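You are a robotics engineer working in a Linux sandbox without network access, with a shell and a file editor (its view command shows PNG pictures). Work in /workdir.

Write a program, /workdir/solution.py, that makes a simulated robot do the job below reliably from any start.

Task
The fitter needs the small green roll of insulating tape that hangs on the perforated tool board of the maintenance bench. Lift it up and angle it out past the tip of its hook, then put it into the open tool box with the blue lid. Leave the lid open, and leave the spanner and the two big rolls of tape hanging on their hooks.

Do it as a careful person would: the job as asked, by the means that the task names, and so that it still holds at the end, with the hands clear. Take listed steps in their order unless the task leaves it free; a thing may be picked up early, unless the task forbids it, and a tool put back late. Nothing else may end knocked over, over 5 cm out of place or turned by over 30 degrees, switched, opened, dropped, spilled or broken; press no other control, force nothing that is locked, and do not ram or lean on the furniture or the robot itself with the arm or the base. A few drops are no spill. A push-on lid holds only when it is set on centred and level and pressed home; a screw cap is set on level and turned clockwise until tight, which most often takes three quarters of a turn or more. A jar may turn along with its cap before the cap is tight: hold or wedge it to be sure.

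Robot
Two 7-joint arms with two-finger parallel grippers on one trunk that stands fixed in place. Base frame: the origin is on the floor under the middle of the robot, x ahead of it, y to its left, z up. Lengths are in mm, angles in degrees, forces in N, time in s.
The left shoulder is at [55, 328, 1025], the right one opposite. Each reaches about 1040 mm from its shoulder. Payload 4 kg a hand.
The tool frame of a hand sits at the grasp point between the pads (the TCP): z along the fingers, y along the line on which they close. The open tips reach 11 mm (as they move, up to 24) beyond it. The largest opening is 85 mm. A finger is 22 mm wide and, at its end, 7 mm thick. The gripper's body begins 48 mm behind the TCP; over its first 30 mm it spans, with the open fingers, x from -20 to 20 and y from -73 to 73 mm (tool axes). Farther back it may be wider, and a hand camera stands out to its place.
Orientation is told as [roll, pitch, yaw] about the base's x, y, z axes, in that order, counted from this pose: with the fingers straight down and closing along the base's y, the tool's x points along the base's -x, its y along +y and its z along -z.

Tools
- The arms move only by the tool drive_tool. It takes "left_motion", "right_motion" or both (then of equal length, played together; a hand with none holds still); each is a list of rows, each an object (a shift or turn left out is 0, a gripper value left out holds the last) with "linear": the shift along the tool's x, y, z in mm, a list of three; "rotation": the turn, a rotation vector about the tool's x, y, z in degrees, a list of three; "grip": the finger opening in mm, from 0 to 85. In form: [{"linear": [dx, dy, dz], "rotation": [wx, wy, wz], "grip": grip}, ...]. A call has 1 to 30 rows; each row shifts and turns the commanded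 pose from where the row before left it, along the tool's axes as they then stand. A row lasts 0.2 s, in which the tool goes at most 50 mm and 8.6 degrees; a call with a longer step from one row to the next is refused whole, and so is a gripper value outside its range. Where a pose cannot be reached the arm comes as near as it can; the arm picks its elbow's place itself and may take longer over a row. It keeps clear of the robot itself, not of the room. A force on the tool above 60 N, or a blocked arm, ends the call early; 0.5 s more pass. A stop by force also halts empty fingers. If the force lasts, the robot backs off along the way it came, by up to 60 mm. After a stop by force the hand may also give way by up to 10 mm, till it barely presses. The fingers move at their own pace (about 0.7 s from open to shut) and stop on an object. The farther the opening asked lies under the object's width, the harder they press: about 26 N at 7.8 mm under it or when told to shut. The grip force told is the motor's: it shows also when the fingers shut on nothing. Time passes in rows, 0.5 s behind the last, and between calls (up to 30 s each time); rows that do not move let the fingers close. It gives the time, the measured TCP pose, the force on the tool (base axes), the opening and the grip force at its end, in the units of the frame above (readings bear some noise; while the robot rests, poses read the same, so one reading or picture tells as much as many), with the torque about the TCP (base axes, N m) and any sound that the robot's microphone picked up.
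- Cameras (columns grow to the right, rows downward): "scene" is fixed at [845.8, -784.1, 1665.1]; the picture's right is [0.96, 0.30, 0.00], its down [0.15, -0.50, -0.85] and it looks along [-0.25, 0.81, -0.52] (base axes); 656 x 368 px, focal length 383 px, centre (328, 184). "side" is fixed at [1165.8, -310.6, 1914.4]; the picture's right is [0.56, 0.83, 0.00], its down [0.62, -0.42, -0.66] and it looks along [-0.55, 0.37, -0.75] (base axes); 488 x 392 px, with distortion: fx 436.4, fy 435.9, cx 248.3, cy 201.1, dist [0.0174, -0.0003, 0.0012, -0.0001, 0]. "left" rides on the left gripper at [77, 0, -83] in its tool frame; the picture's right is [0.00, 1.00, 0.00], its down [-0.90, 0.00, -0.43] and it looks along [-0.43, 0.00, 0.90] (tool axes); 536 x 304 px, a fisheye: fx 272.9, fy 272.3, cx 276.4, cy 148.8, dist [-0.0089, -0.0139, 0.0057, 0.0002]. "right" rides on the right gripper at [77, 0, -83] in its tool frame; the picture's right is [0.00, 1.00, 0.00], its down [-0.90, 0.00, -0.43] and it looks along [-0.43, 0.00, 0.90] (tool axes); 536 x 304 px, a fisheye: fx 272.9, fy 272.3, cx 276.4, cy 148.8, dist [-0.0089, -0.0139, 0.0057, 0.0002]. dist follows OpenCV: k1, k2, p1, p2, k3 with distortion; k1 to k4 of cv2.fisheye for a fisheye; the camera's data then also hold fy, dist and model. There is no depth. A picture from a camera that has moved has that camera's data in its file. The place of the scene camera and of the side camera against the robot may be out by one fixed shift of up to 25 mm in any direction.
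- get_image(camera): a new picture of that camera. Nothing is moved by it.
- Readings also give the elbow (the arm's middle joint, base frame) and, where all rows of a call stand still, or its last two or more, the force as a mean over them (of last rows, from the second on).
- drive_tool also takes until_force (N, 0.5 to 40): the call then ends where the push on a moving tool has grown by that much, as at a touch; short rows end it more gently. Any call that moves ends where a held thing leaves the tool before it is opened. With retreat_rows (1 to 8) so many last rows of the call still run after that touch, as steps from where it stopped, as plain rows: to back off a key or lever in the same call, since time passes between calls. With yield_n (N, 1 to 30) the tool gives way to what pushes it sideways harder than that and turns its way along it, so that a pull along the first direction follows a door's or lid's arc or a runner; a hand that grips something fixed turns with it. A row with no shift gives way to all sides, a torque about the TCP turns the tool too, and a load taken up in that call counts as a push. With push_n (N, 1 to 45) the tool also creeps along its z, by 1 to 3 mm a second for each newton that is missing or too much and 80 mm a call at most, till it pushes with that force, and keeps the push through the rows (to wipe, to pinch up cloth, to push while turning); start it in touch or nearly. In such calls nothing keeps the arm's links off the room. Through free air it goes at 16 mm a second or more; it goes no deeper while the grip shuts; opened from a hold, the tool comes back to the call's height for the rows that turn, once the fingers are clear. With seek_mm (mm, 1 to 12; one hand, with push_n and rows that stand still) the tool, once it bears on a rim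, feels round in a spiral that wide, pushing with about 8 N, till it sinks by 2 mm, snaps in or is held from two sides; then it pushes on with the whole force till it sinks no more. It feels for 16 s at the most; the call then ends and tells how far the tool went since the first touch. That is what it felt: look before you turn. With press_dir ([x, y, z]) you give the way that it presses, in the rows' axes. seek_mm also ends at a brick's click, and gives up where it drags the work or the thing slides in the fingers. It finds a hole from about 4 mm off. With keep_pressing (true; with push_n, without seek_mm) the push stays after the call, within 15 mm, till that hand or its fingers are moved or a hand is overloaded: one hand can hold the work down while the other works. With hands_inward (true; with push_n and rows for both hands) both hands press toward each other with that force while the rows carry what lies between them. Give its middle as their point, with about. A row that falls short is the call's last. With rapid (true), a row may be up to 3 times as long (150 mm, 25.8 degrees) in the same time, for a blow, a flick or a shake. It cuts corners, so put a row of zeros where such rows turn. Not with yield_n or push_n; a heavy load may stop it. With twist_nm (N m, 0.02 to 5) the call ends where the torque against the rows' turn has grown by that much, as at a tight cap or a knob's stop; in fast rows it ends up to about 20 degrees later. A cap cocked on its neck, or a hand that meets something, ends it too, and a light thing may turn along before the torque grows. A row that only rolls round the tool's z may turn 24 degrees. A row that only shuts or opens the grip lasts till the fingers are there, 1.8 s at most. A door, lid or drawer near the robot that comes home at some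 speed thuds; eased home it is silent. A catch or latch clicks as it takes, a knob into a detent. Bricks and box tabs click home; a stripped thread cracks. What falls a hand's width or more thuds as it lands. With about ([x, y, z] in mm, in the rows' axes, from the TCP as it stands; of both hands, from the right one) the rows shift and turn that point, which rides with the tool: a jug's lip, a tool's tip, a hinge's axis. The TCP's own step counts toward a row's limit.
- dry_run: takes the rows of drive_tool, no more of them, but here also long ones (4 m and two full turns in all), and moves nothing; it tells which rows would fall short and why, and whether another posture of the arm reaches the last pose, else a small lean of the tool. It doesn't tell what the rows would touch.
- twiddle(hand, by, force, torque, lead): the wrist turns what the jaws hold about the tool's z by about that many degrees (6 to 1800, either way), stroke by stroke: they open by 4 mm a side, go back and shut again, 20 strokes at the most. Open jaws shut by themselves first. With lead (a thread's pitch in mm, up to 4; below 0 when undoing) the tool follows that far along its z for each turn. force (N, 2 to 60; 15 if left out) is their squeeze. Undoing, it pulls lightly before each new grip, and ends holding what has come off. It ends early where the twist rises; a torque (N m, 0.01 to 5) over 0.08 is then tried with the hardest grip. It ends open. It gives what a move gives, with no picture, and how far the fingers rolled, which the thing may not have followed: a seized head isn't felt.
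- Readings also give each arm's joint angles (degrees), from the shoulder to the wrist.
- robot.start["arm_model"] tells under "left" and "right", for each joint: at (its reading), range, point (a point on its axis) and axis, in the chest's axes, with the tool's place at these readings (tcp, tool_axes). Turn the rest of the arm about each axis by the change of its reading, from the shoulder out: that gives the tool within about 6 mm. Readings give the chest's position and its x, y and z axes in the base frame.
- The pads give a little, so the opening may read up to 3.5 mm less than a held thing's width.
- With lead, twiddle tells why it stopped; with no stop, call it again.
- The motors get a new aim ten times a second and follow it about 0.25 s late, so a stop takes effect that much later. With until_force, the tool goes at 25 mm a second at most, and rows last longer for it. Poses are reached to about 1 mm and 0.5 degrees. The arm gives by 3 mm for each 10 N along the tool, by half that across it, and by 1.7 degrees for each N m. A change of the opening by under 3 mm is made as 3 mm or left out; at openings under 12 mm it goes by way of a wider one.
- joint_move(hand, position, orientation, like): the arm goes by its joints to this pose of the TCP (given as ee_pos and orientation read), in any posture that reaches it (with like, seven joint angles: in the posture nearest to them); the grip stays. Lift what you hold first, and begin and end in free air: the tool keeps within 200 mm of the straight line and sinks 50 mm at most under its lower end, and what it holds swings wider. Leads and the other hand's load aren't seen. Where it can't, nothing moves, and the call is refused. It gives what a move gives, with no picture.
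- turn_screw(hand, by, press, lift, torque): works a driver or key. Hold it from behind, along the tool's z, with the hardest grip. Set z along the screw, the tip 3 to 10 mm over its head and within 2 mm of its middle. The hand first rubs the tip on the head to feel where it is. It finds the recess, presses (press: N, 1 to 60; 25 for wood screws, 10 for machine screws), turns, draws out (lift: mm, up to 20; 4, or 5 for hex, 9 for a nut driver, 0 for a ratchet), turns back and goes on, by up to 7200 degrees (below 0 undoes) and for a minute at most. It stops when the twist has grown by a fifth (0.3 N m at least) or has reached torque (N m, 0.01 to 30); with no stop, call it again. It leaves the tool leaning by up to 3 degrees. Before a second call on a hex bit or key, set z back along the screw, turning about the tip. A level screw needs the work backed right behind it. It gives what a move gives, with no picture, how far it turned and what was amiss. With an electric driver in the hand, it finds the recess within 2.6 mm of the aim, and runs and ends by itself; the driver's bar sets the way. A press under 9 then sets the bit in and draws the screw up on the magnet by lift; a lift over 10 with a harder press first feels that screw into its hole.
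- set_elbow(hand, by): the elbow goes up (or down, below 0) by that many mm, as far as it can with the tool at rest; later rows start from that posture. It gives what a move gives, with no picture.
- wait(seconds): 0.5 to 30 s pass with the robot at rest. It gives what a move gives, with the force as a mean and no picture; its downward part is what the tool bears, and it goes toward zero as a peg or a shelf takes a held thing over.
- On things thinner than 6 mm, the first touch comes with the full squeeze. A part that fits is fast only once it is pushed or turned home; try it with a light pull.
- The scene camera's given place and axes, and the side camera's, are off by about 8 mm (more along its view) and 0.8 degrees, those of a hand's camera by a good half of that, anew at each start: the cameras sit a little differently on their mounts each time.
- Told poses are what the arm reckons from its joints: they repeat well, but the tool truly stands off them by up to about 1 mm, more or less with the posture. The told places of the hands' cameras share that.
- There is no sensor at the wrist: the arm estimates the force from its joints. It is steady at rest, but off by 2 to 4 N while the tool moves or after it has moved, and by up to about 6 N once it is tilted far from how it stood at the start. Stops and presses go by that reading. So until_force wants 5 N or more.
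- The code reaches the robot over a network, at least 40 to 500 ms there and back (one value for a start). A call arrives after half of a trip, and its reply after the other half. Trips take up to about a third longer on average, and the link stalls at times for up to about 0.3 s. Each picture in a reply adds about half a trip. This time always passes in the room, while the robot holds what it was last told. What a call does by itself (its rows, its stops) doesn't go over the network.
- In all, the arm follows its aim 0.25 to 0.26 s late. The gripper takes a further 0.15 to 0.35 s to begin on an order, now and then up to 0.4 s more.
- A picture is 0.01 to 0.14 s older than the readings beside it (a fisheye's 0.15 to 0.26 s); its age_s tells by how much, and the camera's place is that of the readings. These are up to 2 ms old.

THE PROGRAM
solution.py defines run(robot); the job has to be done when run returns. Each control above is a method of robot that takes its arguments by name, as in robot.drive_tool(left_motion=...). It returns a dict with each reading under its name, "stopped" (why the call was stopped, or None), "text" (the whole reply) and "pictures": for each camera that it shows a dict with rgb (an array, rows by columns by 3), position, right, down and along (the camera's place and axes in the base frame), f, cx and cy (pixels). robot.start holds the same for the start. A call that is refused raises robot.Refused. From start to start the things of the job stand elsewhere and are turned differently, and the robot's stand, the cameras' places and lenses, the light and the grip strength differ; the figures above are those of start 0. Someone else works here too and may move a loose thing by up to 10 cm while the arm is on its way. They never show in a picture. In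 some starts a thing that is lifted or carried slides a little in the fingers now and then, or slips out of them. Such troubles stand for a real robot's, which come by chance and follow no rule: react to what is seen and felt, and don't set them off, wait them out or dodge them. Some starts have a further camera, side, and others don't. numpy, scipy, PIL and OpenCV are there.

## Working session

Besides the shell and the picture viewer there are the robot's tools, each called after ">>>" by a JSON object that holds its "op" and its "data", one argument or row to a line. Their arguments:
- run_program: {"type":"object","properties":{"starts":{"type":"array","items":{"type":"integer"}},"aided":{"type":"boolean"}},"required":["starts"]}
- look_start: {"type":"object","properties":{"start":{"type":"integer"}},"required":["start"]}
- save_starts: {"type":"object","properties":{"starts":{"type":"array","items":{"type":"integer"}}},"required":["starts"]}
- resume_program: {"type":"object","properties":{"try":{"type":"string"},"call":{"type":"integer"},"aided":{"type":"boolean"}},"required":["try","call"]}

Start 0 reads:
clock: 0.0
left_ee_pos: [372.9, 335.2, 1129.2]
left_orientation: [0.1, 0.1, -0.1]
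left_wrist_force: [0.0, 0.0, 0.0]
left_wrist_torque: [0.0, 0.0, 0.0]
left_opening: 85.1
left_gripper_force: 0.1
left_joint angles: [-109.4, -21.5, -76.8, 89.9, -20.9, 94.9, -148.2]
left_elbow: [103.0, 175.9, 1414.1]
right_ee_pos: [373.8, -335.5, 1129.3]
right_orientation: [0.0, -0.1, 0.0]
right_wrist_force: [0.0, 0.0, 0.0]
right_wrist_torque: [0.0, 0.0, 0.0]
right_opening: 85.1
right_gripper_force: 0.1
right_joint angles: [-109.7, -22.0, -76.3, 89.9, -21.5, 95.1, -147.6]
right_elbow: [106.0, -172.9, 1412.9]
chest position: [0.0, 0.0, 1024.9]
chest axes: [[1.0, 0.0, 0.0], [0.0, 1.0, 0.0], [0.0, 0.0, 1.0]]
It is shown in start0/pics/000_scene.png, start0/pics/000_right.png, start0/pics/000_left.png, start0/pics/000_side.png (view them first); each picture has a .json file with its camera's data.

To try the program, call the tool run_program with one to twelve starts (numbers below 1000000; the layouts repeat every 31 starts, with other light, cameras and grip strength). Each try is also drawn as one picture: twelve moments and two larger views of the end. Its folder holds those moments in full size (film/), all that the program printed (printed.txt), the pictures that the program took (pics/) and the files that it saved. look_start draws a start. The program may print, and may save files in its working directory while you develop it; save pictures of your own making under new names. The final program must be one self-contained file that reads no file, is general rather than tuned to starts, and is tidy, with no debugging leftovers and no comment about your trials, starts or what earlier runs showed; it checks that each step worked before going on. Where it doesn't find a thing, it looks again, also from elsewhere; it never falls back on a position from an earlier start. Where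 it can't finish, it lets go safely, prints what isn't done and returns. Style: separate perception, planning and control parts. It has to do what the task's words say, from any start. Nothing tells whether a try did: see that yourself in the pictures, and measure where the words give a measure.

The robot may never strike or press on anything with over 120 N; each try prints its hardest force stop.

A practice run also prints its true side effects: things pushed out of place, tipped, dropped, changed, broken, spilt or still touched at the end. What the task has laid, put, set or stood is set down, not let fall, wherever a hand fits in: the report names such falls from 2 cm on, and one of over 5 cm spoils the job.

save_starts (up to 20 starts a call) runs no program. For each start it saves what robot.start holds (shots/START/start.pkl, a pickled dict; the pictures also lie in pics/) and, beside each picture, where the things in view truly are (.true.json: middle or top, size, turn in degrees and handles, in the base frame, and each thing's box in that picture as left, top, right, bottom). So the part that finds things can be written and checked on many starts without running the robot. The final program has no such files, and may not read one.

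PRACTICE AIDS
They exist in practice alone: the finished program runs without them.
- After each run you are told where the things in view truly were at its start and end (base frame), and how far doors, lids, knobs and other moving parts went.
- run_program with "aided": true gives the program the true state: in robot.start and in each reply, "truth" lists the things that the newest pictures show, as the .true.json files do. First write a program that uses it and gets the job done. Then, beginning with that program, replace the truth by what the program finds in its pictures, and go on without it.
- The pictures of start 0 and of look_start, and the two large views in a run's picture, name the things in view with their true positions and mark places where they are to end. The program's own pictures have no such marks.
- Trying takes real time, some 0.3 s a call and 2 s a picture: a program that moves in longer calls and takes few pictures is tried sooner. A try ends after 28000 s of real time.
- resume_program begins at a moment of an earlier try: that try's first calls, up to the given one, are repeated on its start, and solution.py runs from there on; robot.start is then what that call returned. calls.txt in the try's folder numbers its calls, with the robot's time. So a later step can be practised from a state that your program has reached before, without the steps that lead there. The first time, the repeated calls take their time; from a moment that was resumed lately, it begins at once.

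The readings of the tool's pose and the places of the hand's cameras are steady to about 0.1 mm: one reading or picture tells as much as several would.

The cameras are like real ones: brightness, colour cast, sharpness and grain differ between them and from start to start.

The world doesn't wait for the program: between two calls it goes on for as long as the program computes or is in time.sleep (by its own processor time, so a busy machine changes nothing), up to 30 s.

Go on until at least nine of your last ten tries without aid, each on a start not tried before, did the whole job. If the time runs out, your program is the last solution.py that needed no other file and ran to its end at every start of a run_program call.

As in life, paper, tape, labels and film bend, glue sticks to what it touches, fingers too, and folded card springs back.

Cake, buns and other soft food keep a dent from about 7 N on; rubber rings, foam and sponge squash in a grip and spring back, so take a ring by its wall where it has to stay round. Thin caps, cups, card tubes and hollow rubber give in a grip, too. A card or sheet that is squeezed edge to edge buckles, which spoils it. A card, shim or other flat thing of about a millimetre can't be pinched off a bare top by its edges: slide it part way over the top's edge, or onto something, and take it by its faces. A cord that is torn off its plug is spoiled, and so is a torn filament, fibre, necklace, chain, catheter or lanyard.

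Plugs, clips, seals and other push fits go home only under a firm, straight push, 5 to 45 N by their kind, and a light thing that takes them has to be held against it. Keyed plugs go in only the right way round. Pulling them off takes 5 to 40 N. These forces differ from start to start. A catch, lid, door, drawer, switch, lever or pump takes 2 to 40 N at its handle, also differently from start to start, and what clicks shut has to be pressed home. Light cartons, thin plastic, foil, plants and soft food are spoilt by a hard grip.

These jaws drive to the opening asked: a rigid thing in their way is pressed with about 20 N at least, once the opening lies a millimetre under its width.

```bash
cd /workdir; ls -laR . | head -50; for f in start0/pics/*.json; do echo $f; cat $f; echo; done; python3 -V; nproc; free -g; pip list 2>/dev/null
```

```text
.:
total 16
drwxr-xr-x  4 agent agent 4096 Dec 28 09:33 .
drwxr-xr-x 22 root  root  4096 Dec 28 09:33 ..
drwxr-xr-x  2 agent agent 4096 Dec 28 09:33 pics
drwxr-xr-x  3 agent agent 4096 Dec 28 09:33 start0

./pics:
total 8
drwxr-xr-x 2 agent agent 4096 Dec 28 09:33 .
drwxr-xr-x 4 agent agent 4096 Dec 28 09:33 ..

./start0:
total 12
drwxr-xr-x 3 agent agent 4096 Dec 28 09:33 .
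drwxr-xr-x 4 agent agent 4096 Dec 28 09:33 ..
drwxr-xr-x 2 agent agent 4096 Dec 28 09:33 pics

./start0/pics:
total 1092
drwxr-xr-x 2 agent agent   4096 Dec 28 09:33 .
drwxr-xr-x 3 agent agent   4096 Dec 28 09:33 ..
-rw-r--r-- 1 agent agent    269 Jan  1  1970 000_left.json
-rw-r--r-- 1 agent agent 204404 Jan  1  1970 000_left.png
-rw-r--r-- 1 agent agent    272 Jan  1  1970 000_right.json
-rw-r--r-- 1 agent agent 211246 Jan  1  1970 000_right.png
-rw-r--r-- 1 agent agent    196 Jan  1  1970 000_scene.json
-rw-r--r-- 1 agent agent 372791 Jan  1  1970 000_scene.png
-rw-r--r-- 1 agent agent    276 Jan  1  1970 000_side.json
-rw-r--r-- 1 agent agent 298792 Jan  1  1970 000_side.png
start0/pics/000_left.json
{"position": [295.7, 335.8, 1211.9], "right": [0.002, 1.0, 0.0017], "down": [0.9035, -0.0026, 0.4286], "along": [0.4286, 0.0007, -0.9035], "f": 272.9, "cx": 276.4, "cy": 148.8, "fy": 272.3, "dist": [-0.0089, -0.0139, 0.0057, 0.0002], "model": "fisheye", "age_s": 0.229}
start0/pics/000_right.json
{"position": [296.5, -335.2, 1212.4], "right": [0.0003, 1.0, 0.0001], "down": [0.9023, -0.0003, 0.4311], "along": [0.4311, -0.0001, -0.9023], "f": 272.9, "cx": 276.4, "cy": 148.8, "fy": 272.3, "dist": [-0.0089, -0.0139, 0.0057, 0.0002], "model": "fisheye", "age_s": 0.207}
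start0/pics/000_scene.json
{"position": [845.8, -784.1, 1665.1], "right": [0.9554, 0.2954, 0.0], "down": [0.1544, -0.4995, -0.8524], "along": [-0.2518, 0.8144, -0.5228], "f": 382.6, "cx": 328.0, "cy": 184.0, "age_s": 0.021}
start0/pics/000_side.json
{"position": [1165.8, -310.6, 1914.4], "right": [0.5617, 0.8273, 0.0], "down": [0.6197, -0.4208, -0.6625], "along": [-0.5481, 0.3721, -0.7491], "f": 436.4, "cx": 248.3, "cy": 201.1, "fy": 435.9, "dist": [0.0174, -0.0003, 0.0012, -0.0001, 0], "model": "radial", "age_s": 0.039}
Python 3.13.15
2
               total        used        free      shared  buff/cache   available
Mem:               3           0           3           0           0           3
Swap:              0           0           0
```

View /workdir/start0/pics/000_scene.png

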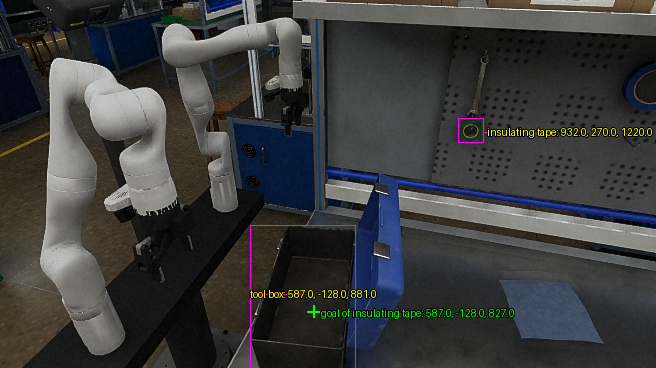

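View /workdir/start0/pics/000_right.png

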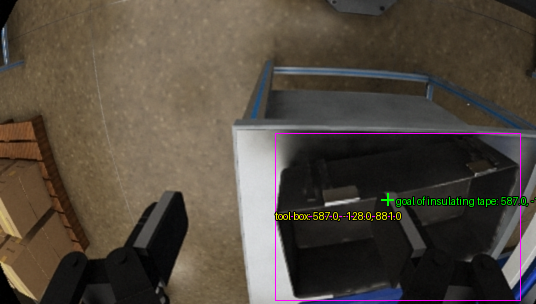

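View /workdir/start0/pics/000_left.png

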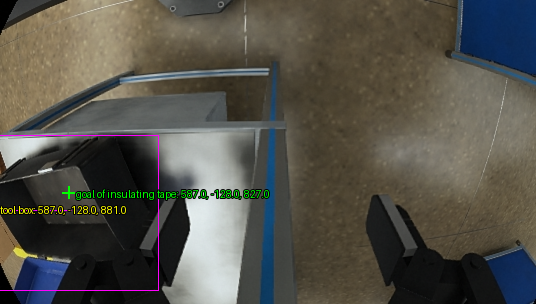

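View /workdir/start0/pics/000_side.png

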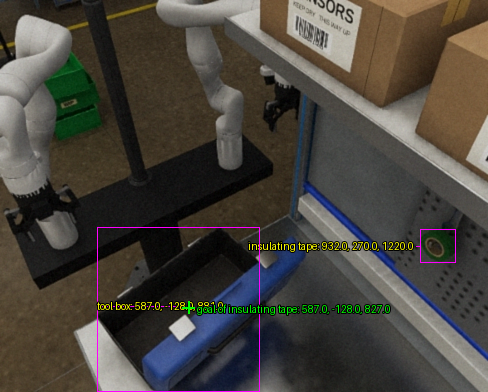

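>>> {"op": "save_starts", "data": {
  "starts": [0,1,2,3,4,5,6,7,8,9,10,11,12,13,14,15,16,17,18,19]
}}

```text
shots/0: start.pkl, pics/000_scene.true.json, pics/000_right.true.json, pics/000_left.true.json, pics/000_side.true.json
shots/1: start.pkl, pics/000_scene.true.json, pics/000_right.true.json, pics/000_left.true.json, pics/000_side.true.json
shots/2: start.pkl, pics/000_scene.true.json, pics/000_right.true.json, pics/000_left.true.json, pics/000_side.true.json
shots/3: start.pkl, pics/000_scene.true.json, pics/000_right.true.json, pics/000_left.true.json, pics/000_side.true.json
shots/4: start.pkl, pics/000_scene.true.json, pics/000_right.true.json, pics/000_left.true.json, pics/000_side.true.json
shots/5: start.pkl, pics/000_scene.true.json, pics/000_right.true.json, pics/000_left.true.json, pics/000_side.true.json
shots/6: start.pkl, pics/000_scene.true.json, pics/000_right.true.json, pics/000_left.true.json, pics/000_side.true.json
shots/7: start.pkl, pics/000_scene.true.json, pics/000_right.true.json, pics/000_left.true.json, pics/000_side.true.json
shots/8: start.pkl, pics/000_scene.true.json, pics/000_right.true.json, pics/000_left.true.json, pics/000_side.true.json
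shots/9: start.pkl, pics/000_scene.true.json, pics/000_right.true.json, pics/000_left.true.json, pics/000_side.true.json
shots/10: start.pkl, pics/000_scene.true.json, pics/000_right.true.json, pics/000_left.true.json, pics/000_side.true.json
shots/11: start.pkl, pics/000_scene.true.json, pics/000_right.true.json, pics/000_left.true.json, pics/000_side.true.json
shots/12: start.pkl, pics/000_scene.true.json, pics/000_right.true.json, pics/000_left.true.json, pics/000_side.true.json
shots/13: start.pkl, pics/000_scene.true.json, pics/000_right.true.json, pics/000_left.true.json, pics/000_side.true.json
shots/14: start.pkl, pics/000_scene.true.json, pics/000_right.true.json, pics/000_left.true.json, pics/000_side.true.json
shots/15: start.pkl, pics/000_scene.true.json, pics/000_right.true.json, pics/000_left.true.json, pics/000_side.true.json
shots/16: start.pkl, pics/000_scene.true.json, pics/000_right.true.json, pics/000_left.true.json, pics/000_side.true.json
shots/17: start.pkl, pics/000_scene.true.json, pics/000_right.true.json, pics/000_left.true.json, pics/000_side.true.json
shots/18: start.pkl, pics/000_scene.true.json, pics/000_right.true.json, pics/000_left.true.json, pics/000_side.true.json
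shots/19: start.pkl, pics/000_scene.true.json, pics/000_right.true.json, pics/000_left.true.json, pics/000_side.true.json
```

```bash
cd /workdir; ls shots/0 shots/0/pics; cat shots/0/pics/*.true.json; python3 -c "
import pickle,pprint
d=pickle.load(open('shots/0/start.pkl','rb'))
for k,v in d.items():
    if k=='pictures':
        for c,p in v.items(): print(c,{a:(b if a!='rgb' else b.shape) for a,b in p.items()})
    else: print(k, v)
import cv2,scipy,numpy; print(cv2.__version__,scipy.__version__,numpy.__version__)
"
```

```text
shots/0:
pics
start.pkl

shots/0/pics:
000_left.json
000_left.png
000_left.true.json
000_right.json
000_right.png
000_right.true.json
000_scene.json
000_scene.png
000_scene.true.json
000_side.json
000_side.png
000_side.true.json
{"time_s": 0.0, "things": [{"name": "insulating tape", "centre": [932.0, 270.0, 1220.0], "size": [62.0, 62.0, 19.0], "yaw": 170.0, "tilt": 93, "foot_top_z": [1181.0, 1258.0]}, {"name": "tool box", "centre": [587.0, -128.0, 881.0], "size": [400.0, 208.0, 123.0], "yaw": -80.0, "tilt": 0, "foot_top_z": [820.0, 943.0], "box": [-16, 135, 158, 290]}]}{"time_s": 0.0, "things": [{"name": "insulating tape", "centre": [932.0, 270.0, 1220.0], "size": [62.0, 62.0, 19.0], "yaw": 170.0, "tilt": 93, "foot_top_z": [1181.0, 1258.0]}, {"name": "tool box", "centre": [587.0, -128.0, 881.0], "size": [400.0, 208.0, 123.0], "yaw": -80.0, "tilt": 0, "foot_top_z": [820.0, 943.0], "box": [275, 133, 520, 300]}]}{"time_s": 0.0, "things": [{"name": "insulating tape", "centre": [932.0, 270.0, 1220.0], "size": [62.0, 62.0, 19.0], "yaw": 170.0, "tilt": 93, "foot_top_z": [1181.0, 1258.0], "box": [458, 118, 483, 142]}, {"name": "tool box", "centre": [587.0, -128.0, 881.0], "size": [400.0, 208.0, 123.0], "yaw": -80.0, "tilt": 0, "foot_top_z": [820.0,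 943.0], "box": [250, 225, 355, 368]}]}{"time_s": 0.0, "things": [{"name": "insulating tape", "centre": [932.0, 270.0, 1220.0], "size": [62.0, 62.0, 19.0], "yaw": 170.0, "tilt": 93, "foot_top_z": [1181.0, 1258.0], "box": [420, 229, 455, 262]}, {"name": "tool box", "centre": [587.0, -128.0, 881.0], "size": [400.0, 208.0, 123.0], "yaw": -80.0, "tilt": 0, "foot_top_z": [820.0, 943.0], "box": [97, 227, 259, 391]}]}stopped None
text clock: 0.0
left_ee_pos: [372.9, 335.2, 1129.2]
left_orientation: [0.1, 0.1, -0.1]
left_wrist_force: [0.0, 0.0, 0.0]
left_wrist_torque: [0.0, 0.0, 0.0]
left_opening: 85.1
left_gripper_force: 0.1
left_joint angles: [-109.4, -21.5, -76.8, 89.9, -20.9, 94.9, -148.2]
left_elbow: [103.0, 175.9, 1414.1]
right_ee_pos: [373.8, -335.5, 1129.3]
right_orientation: [0.0, -0.1, 0.0]
right_wrist_force: [0.0, 0.0, 0.0]
right_wrist_torque: [0.0, 0.0, 0.0]
right_opening: 85.1
right_gripper_force: 0.1
right_joint angles: [-109.7, -22.0, -76.3, 89.9, -21.5, 95.1, -147.6]
right_elbow: [106.0, -172.9, 1412.9]
chest position: [0.0, 0.0, 1024.9]
chest axes: [[1.0, 0.0, 0.0], [0.0, 1.0, 0.0], [0.0, 0.0, 1.0]]
clock 0.0
left_ee_pos [372.9, 335.2, 1129.2]
left_orientation [0.1, 0.1, -0.1]
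left_wrist_force [0.0, 0.0, 0.0]
left_wrist_torque [0.0, 0.0, 0.0]
left_opening 85.1
left_gripper_force 0.1
left_joint angles [-109.4, -21.5, -76.8, 89.9, -20.9, 94.9, -148.2]
left_elbow [103.0, 175.9, 1414.1]
right_ee_pos [373.8, -335.5, 1129.3]
right_orientation [0.0, -0.1, 0.0]
right_wrist_force [0.0, 0.0, 0.0]
right_wrist_torque [0.0, 0.0, 0.0]
right_opening 85.1
right_gripper_force 0.1
right_joint angles [-109.7, -22.0, -76.3, 89.9, -21.5, 95.1, -147.6]
right_elbow [106.0, -172.9, 1412.9]
chest position [0.0, 0.0, 1024.9]
chest axes [[1.0, 0.0, 0.0], [0.0, 1.0, 0.0], [0.0, 0.0, 1.0]]
scene {'position': array([ 845.8, -784.1, 1665.1]), 'right': array([0.9554, 0.2954, 0.    ]), 'down': array([ 0.1544, -0.4995, -0.8524]), 'along': array([-0.2518,  0.8144, -0.5228]), 'f': 382.6, 'cx': 328.0, 'cy': 184.0, 'age_s': 0.021, 'rgb': (368, 656, 3)}
right {'position': array([ 296.5, -335.2, 1212.4]), 'right': array([3.e-04, 1.e+00, 1.e-04]), 'down': array([ 9.023e-01, -3.000e-04,  4.311e-01]), 'along': array([ 4.311e-01, -1.000e-04, -9.023e-01]), 'f': 272.9, 'cx': 276.4, 'cy': 148.8, 'fy': 272.3, 'dist': array([-0.0089, -0.0139,  0.0057,  0.0002]), 'model': 'fisheye', 'age_s': 0.207, 'rgb': (304, 536, 3)}
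left {'position': array([ 295.7,  335.8, 1211.9]), 'right': array([0.002 , 1.    , 0.0017]), 'down': array([ 0.9035, -0.0026,  0.4286]), 'along': array([ 4.286e-01,  7.000e-04, -9.035e-01]), 'f': 272.9, 'cx': 276.4, 'cy': 148.8, 'fy': 272.3, 'dist': array([-0.0089, -0.0139,  0.0057,  0.0002]), 'model': 'fisheye', 'age_s': 0.229, 'rgb': (304, 536, 3)}
side {'position': array([1165.8, -310.6, 1914.4]), 'right': array([0.5617, 0.8273, 0.    ]), 'down': array([ 0.6197, -0.4208, -0.6625]), 'along': array([-0.5481,  0.3721, -0.7491]), 'f': 436.4, 'cx': 248.3, 'cy': 201.1, 'fy': 435.9, 'dist': array([ 0.0174, -0.0003,  0.0012, -0.0001,  0.    ]), 'model': 'radial', 'age_s': 0.039, 'rgb': (392, 488, 3)}
arm_model {'left': {'at': [-109.39, -21.48, -76.76, 89.91, -20.87, 94.93, -148.2], 'range': [[-175.0, 175.0], [-126.0, 126.0], [-175.0, 175.0], [2.0, 145.0], [-175.0, 175.0], [-117.0, 117.0], [-175.0, 175.0]], 'point': [[60.0, 330.0, -128.4], [54.9, 328.2, 0.0], [74.5, 253.4, 195.8], [103.4, 175.8, 389.3], [283.3, 280.0, 404.8], [373.2, 335.3, 413.8], [373.1, 335.3, 246.4]], 'axis': [[0.0, 0.0, -1.0], [-0.9433, -0.3319, 0.0], [0.1215, -0.3454, 0.9305], [-0.5167, 0.7784, 0.3565], [0.8477, 0.5236, 0.0853], [-0.5256, 0.8507, 0.0015], [-0.0013, 0.001, -1.0]], 'slides': [False, False, False, False, False, False, False], 'tcp': [372.9, 335.4, 104.3], 'tool_axes': [[-1.0, 0.0016, 0.0013], [0.0016, 1.0, 0.001], [-0.0013, 0.001, -1.0]]}, 'right': {'at': [-109.74, -22.03, -76.3, 89.87, -21.49, 95.13, -147.55], 'range': [[-175.0, 175.0], [-126.0, 126.0], [-175.0, 175.0], [2.0, 145.0], [-175.0, 175.0], [-117.0, 117.0], [-175.0, 175.0]], 'point': [[60.0, -330.0, -128.4], [54.9, -328.2, 0.0], [75.6, -251.7, 195.0], [105.6, -172.6, 387.7], [284.2, -279.0, 404.3], [373.3, -335.4, 414.0], [373.7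, -335.3, 246.5]], 'axis': [[0.0, 0.0, 1.0], [0.9412, -0.3378, 0.0], [-0.1267, -0.3531, -0.927], [0.5271, 0.7677, -0.3645], [-0.8406, 0.534, -0.091], [0.5361, 0.8441, 0.0004], [-0.0016, 0.0005, 1.0]], 'slides': [False, False, False, False, False, False, False], 'tcp': [373.9, -335.4, 104.5], 'tool_axes': [[-1.0, -0.0004, -0.0016], [-0.0004, 1.0, -0.0005], [0.0016, -0.0005, -1.0]]}}
4.12.0 1.16.1 2.3.5
```

>>> {"op": "save_starts", "data": {
  "starts": [20,21,22,23,24,25,26,27,28,29,30,31,32,33,34,35,36,37,38,39]
}}

```text
shots/20: start.pkl, pics/000_scene.true.json, pics/000_right.true.json, pics/000_left.true.json, pics/000_side.true.json
shots/21: start.pkl, pics/000_scene.true.json, pics/000_right.true.json, pics/000_left.true.json, pics/000_side.true.json
shots/22: start.pkl, pics/000_scene.true.json, pics/000_right.true.json, pics/000_left.true.json, pics/000_side.true.json
shots/23: start.pkl, pics/000_scene.true.json, pics/000_right.true.json, pics/000_left.true.json, pics/000_side.true.json
shots/24: start.pkl, pics/000_scene.true.json, pics/000_right.true.json, pics/000_left.true.json, pics/000_side.true.json
shots/25: start.pkl, pics/000_scene.true.json, pics/000_right.true.json, pics/000_left.true.json, pics/000_side.true.json
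shots/26: start.pkl, pics/000_scene.true.json, pics/000_right.true.json, pics/000_left.true.json, pics/000_side.true.json
shots/27: start.pkl, pics/000_scene.true.json, pics/000_right.true.json, pics/000_left.true.json, pics/000_side.true.json
shots/28: start.pkl, pics/000_scene.true.json, pics/000_right.true.json, pics/000_left.true.json, pics/000_side.true.json
shots/29: start.pkl, pics/000_scene.true.json, pics/000_right.true.json, pics/000_left.true.json, pics/000_side.true.json
shots/30: start.pkl, pics/000_scene.true.json, pics/000_right.true.json, pics/000_left.true.json, pics/000_side.true.json
shots/31: start.pkl, pics/000_scene.true.json, pics/000_right.true.json, pics/000_left.true.json, pics/000_side.true.json
shots/32: start.pkl, pics/000_scene.true.json, pics/000_right.true.json, pics/000_left.true.json, pics/000_side.true.json
shots/33: start.pkl, pics/000_scene.true.json, pics/000_right.true.json, pics/000_left.true.json, pics/000_side.true.json
shots/34: start.pkl, pics/000_scene.true.json, pics/000_right.true.json, pics/000_left.true.json, pics/000_side.true.json
shots/35: start.pkl, pics/000_scene.true.json, pics/000_right.true.json, pics/000_left.true.json, pics/000_side.true.json
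shots/36: start.pkl, pics/000_scene.true.json, pics/000_right.true.json, pics/000_left.true.json, pics/000_side.true.json
shots/37: start.pkl, pics/000_scene.true.json, pics/000_right.true.json, pics/000_left.true.json, pics/000_side.true.json
shots/38: start.pkl, pics/000_scene.true.json, pics/000_right.true.json, pics/000_left.true.json, pics/000_side.true.json
shots/39: start.pkl, pics/000_scene.true.json, pics/000_right.true.json, pics/000_left.true.json, pics/000_side.true.json
```

```bash
cd /workdir; cat > /tmp/t.py <<'E'
import pickle,json,os,numpy as np
for s in range(40):
    d=pickle.load(open(f'shots/{s}/start.pkl','rb'))
    t=json.load(open(f'shots/{s}/pics/000_scene.true.json'))['things']
    print(s,[ (x['name'][:4],x['centre'],x['size'],x['yaw'],x['tilt'],x['foot_top_z'],x.get('box')) for x in t],'side' in d['pictures'])
    p=d['pictures']
    print('    ',d['left_ee_pos'],d['right_ee_pos'],d['chest position'],p['scene']['position'],p['scene']['along'],p['scene']['rgb'].shape,p['scene']['f'],p['scene'].get('model'),p['left']['rgb'].shape,p['left']['f'],p['left'].get('model'))
E
python3 /tmp/t.py
```

```text
0 [('insu', [932.0, 270.0, 1220.0], [62.0, 62.0, 19.0], 170.0, 93, [1181.0, 1258.0], [458, 118, 483, 142]), ('tool', [587.0, -128.0, 881.0], [400.0, 208.0, 123.0], -80.0, 0, [820.0, 943.0], [250, 225, 355, 368])] True
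     [372.9, 335.2, 1129.2] [373.8, -335.5, 1129.3] [0.0, 0.0, 1024.9] [ 845.8 -784.1 1665.1] [-0.2518  0.8144 -0.5228] (368, 656, 3) 382.6 None (304, 536, 3) 272.9 fisheyeTraceback (most recent call last):
  File "/tmp/t.py", line 5, in <module>
    print(s,[ (x['name'][:4],x['centre'],x['size'],x['yaw'],x['tilt'],x['foot_top_z'],x.get('box')) for x in t],'side' in d['pictures'])
                                         ~^^^^^^^^
KeyError: 'size'
```

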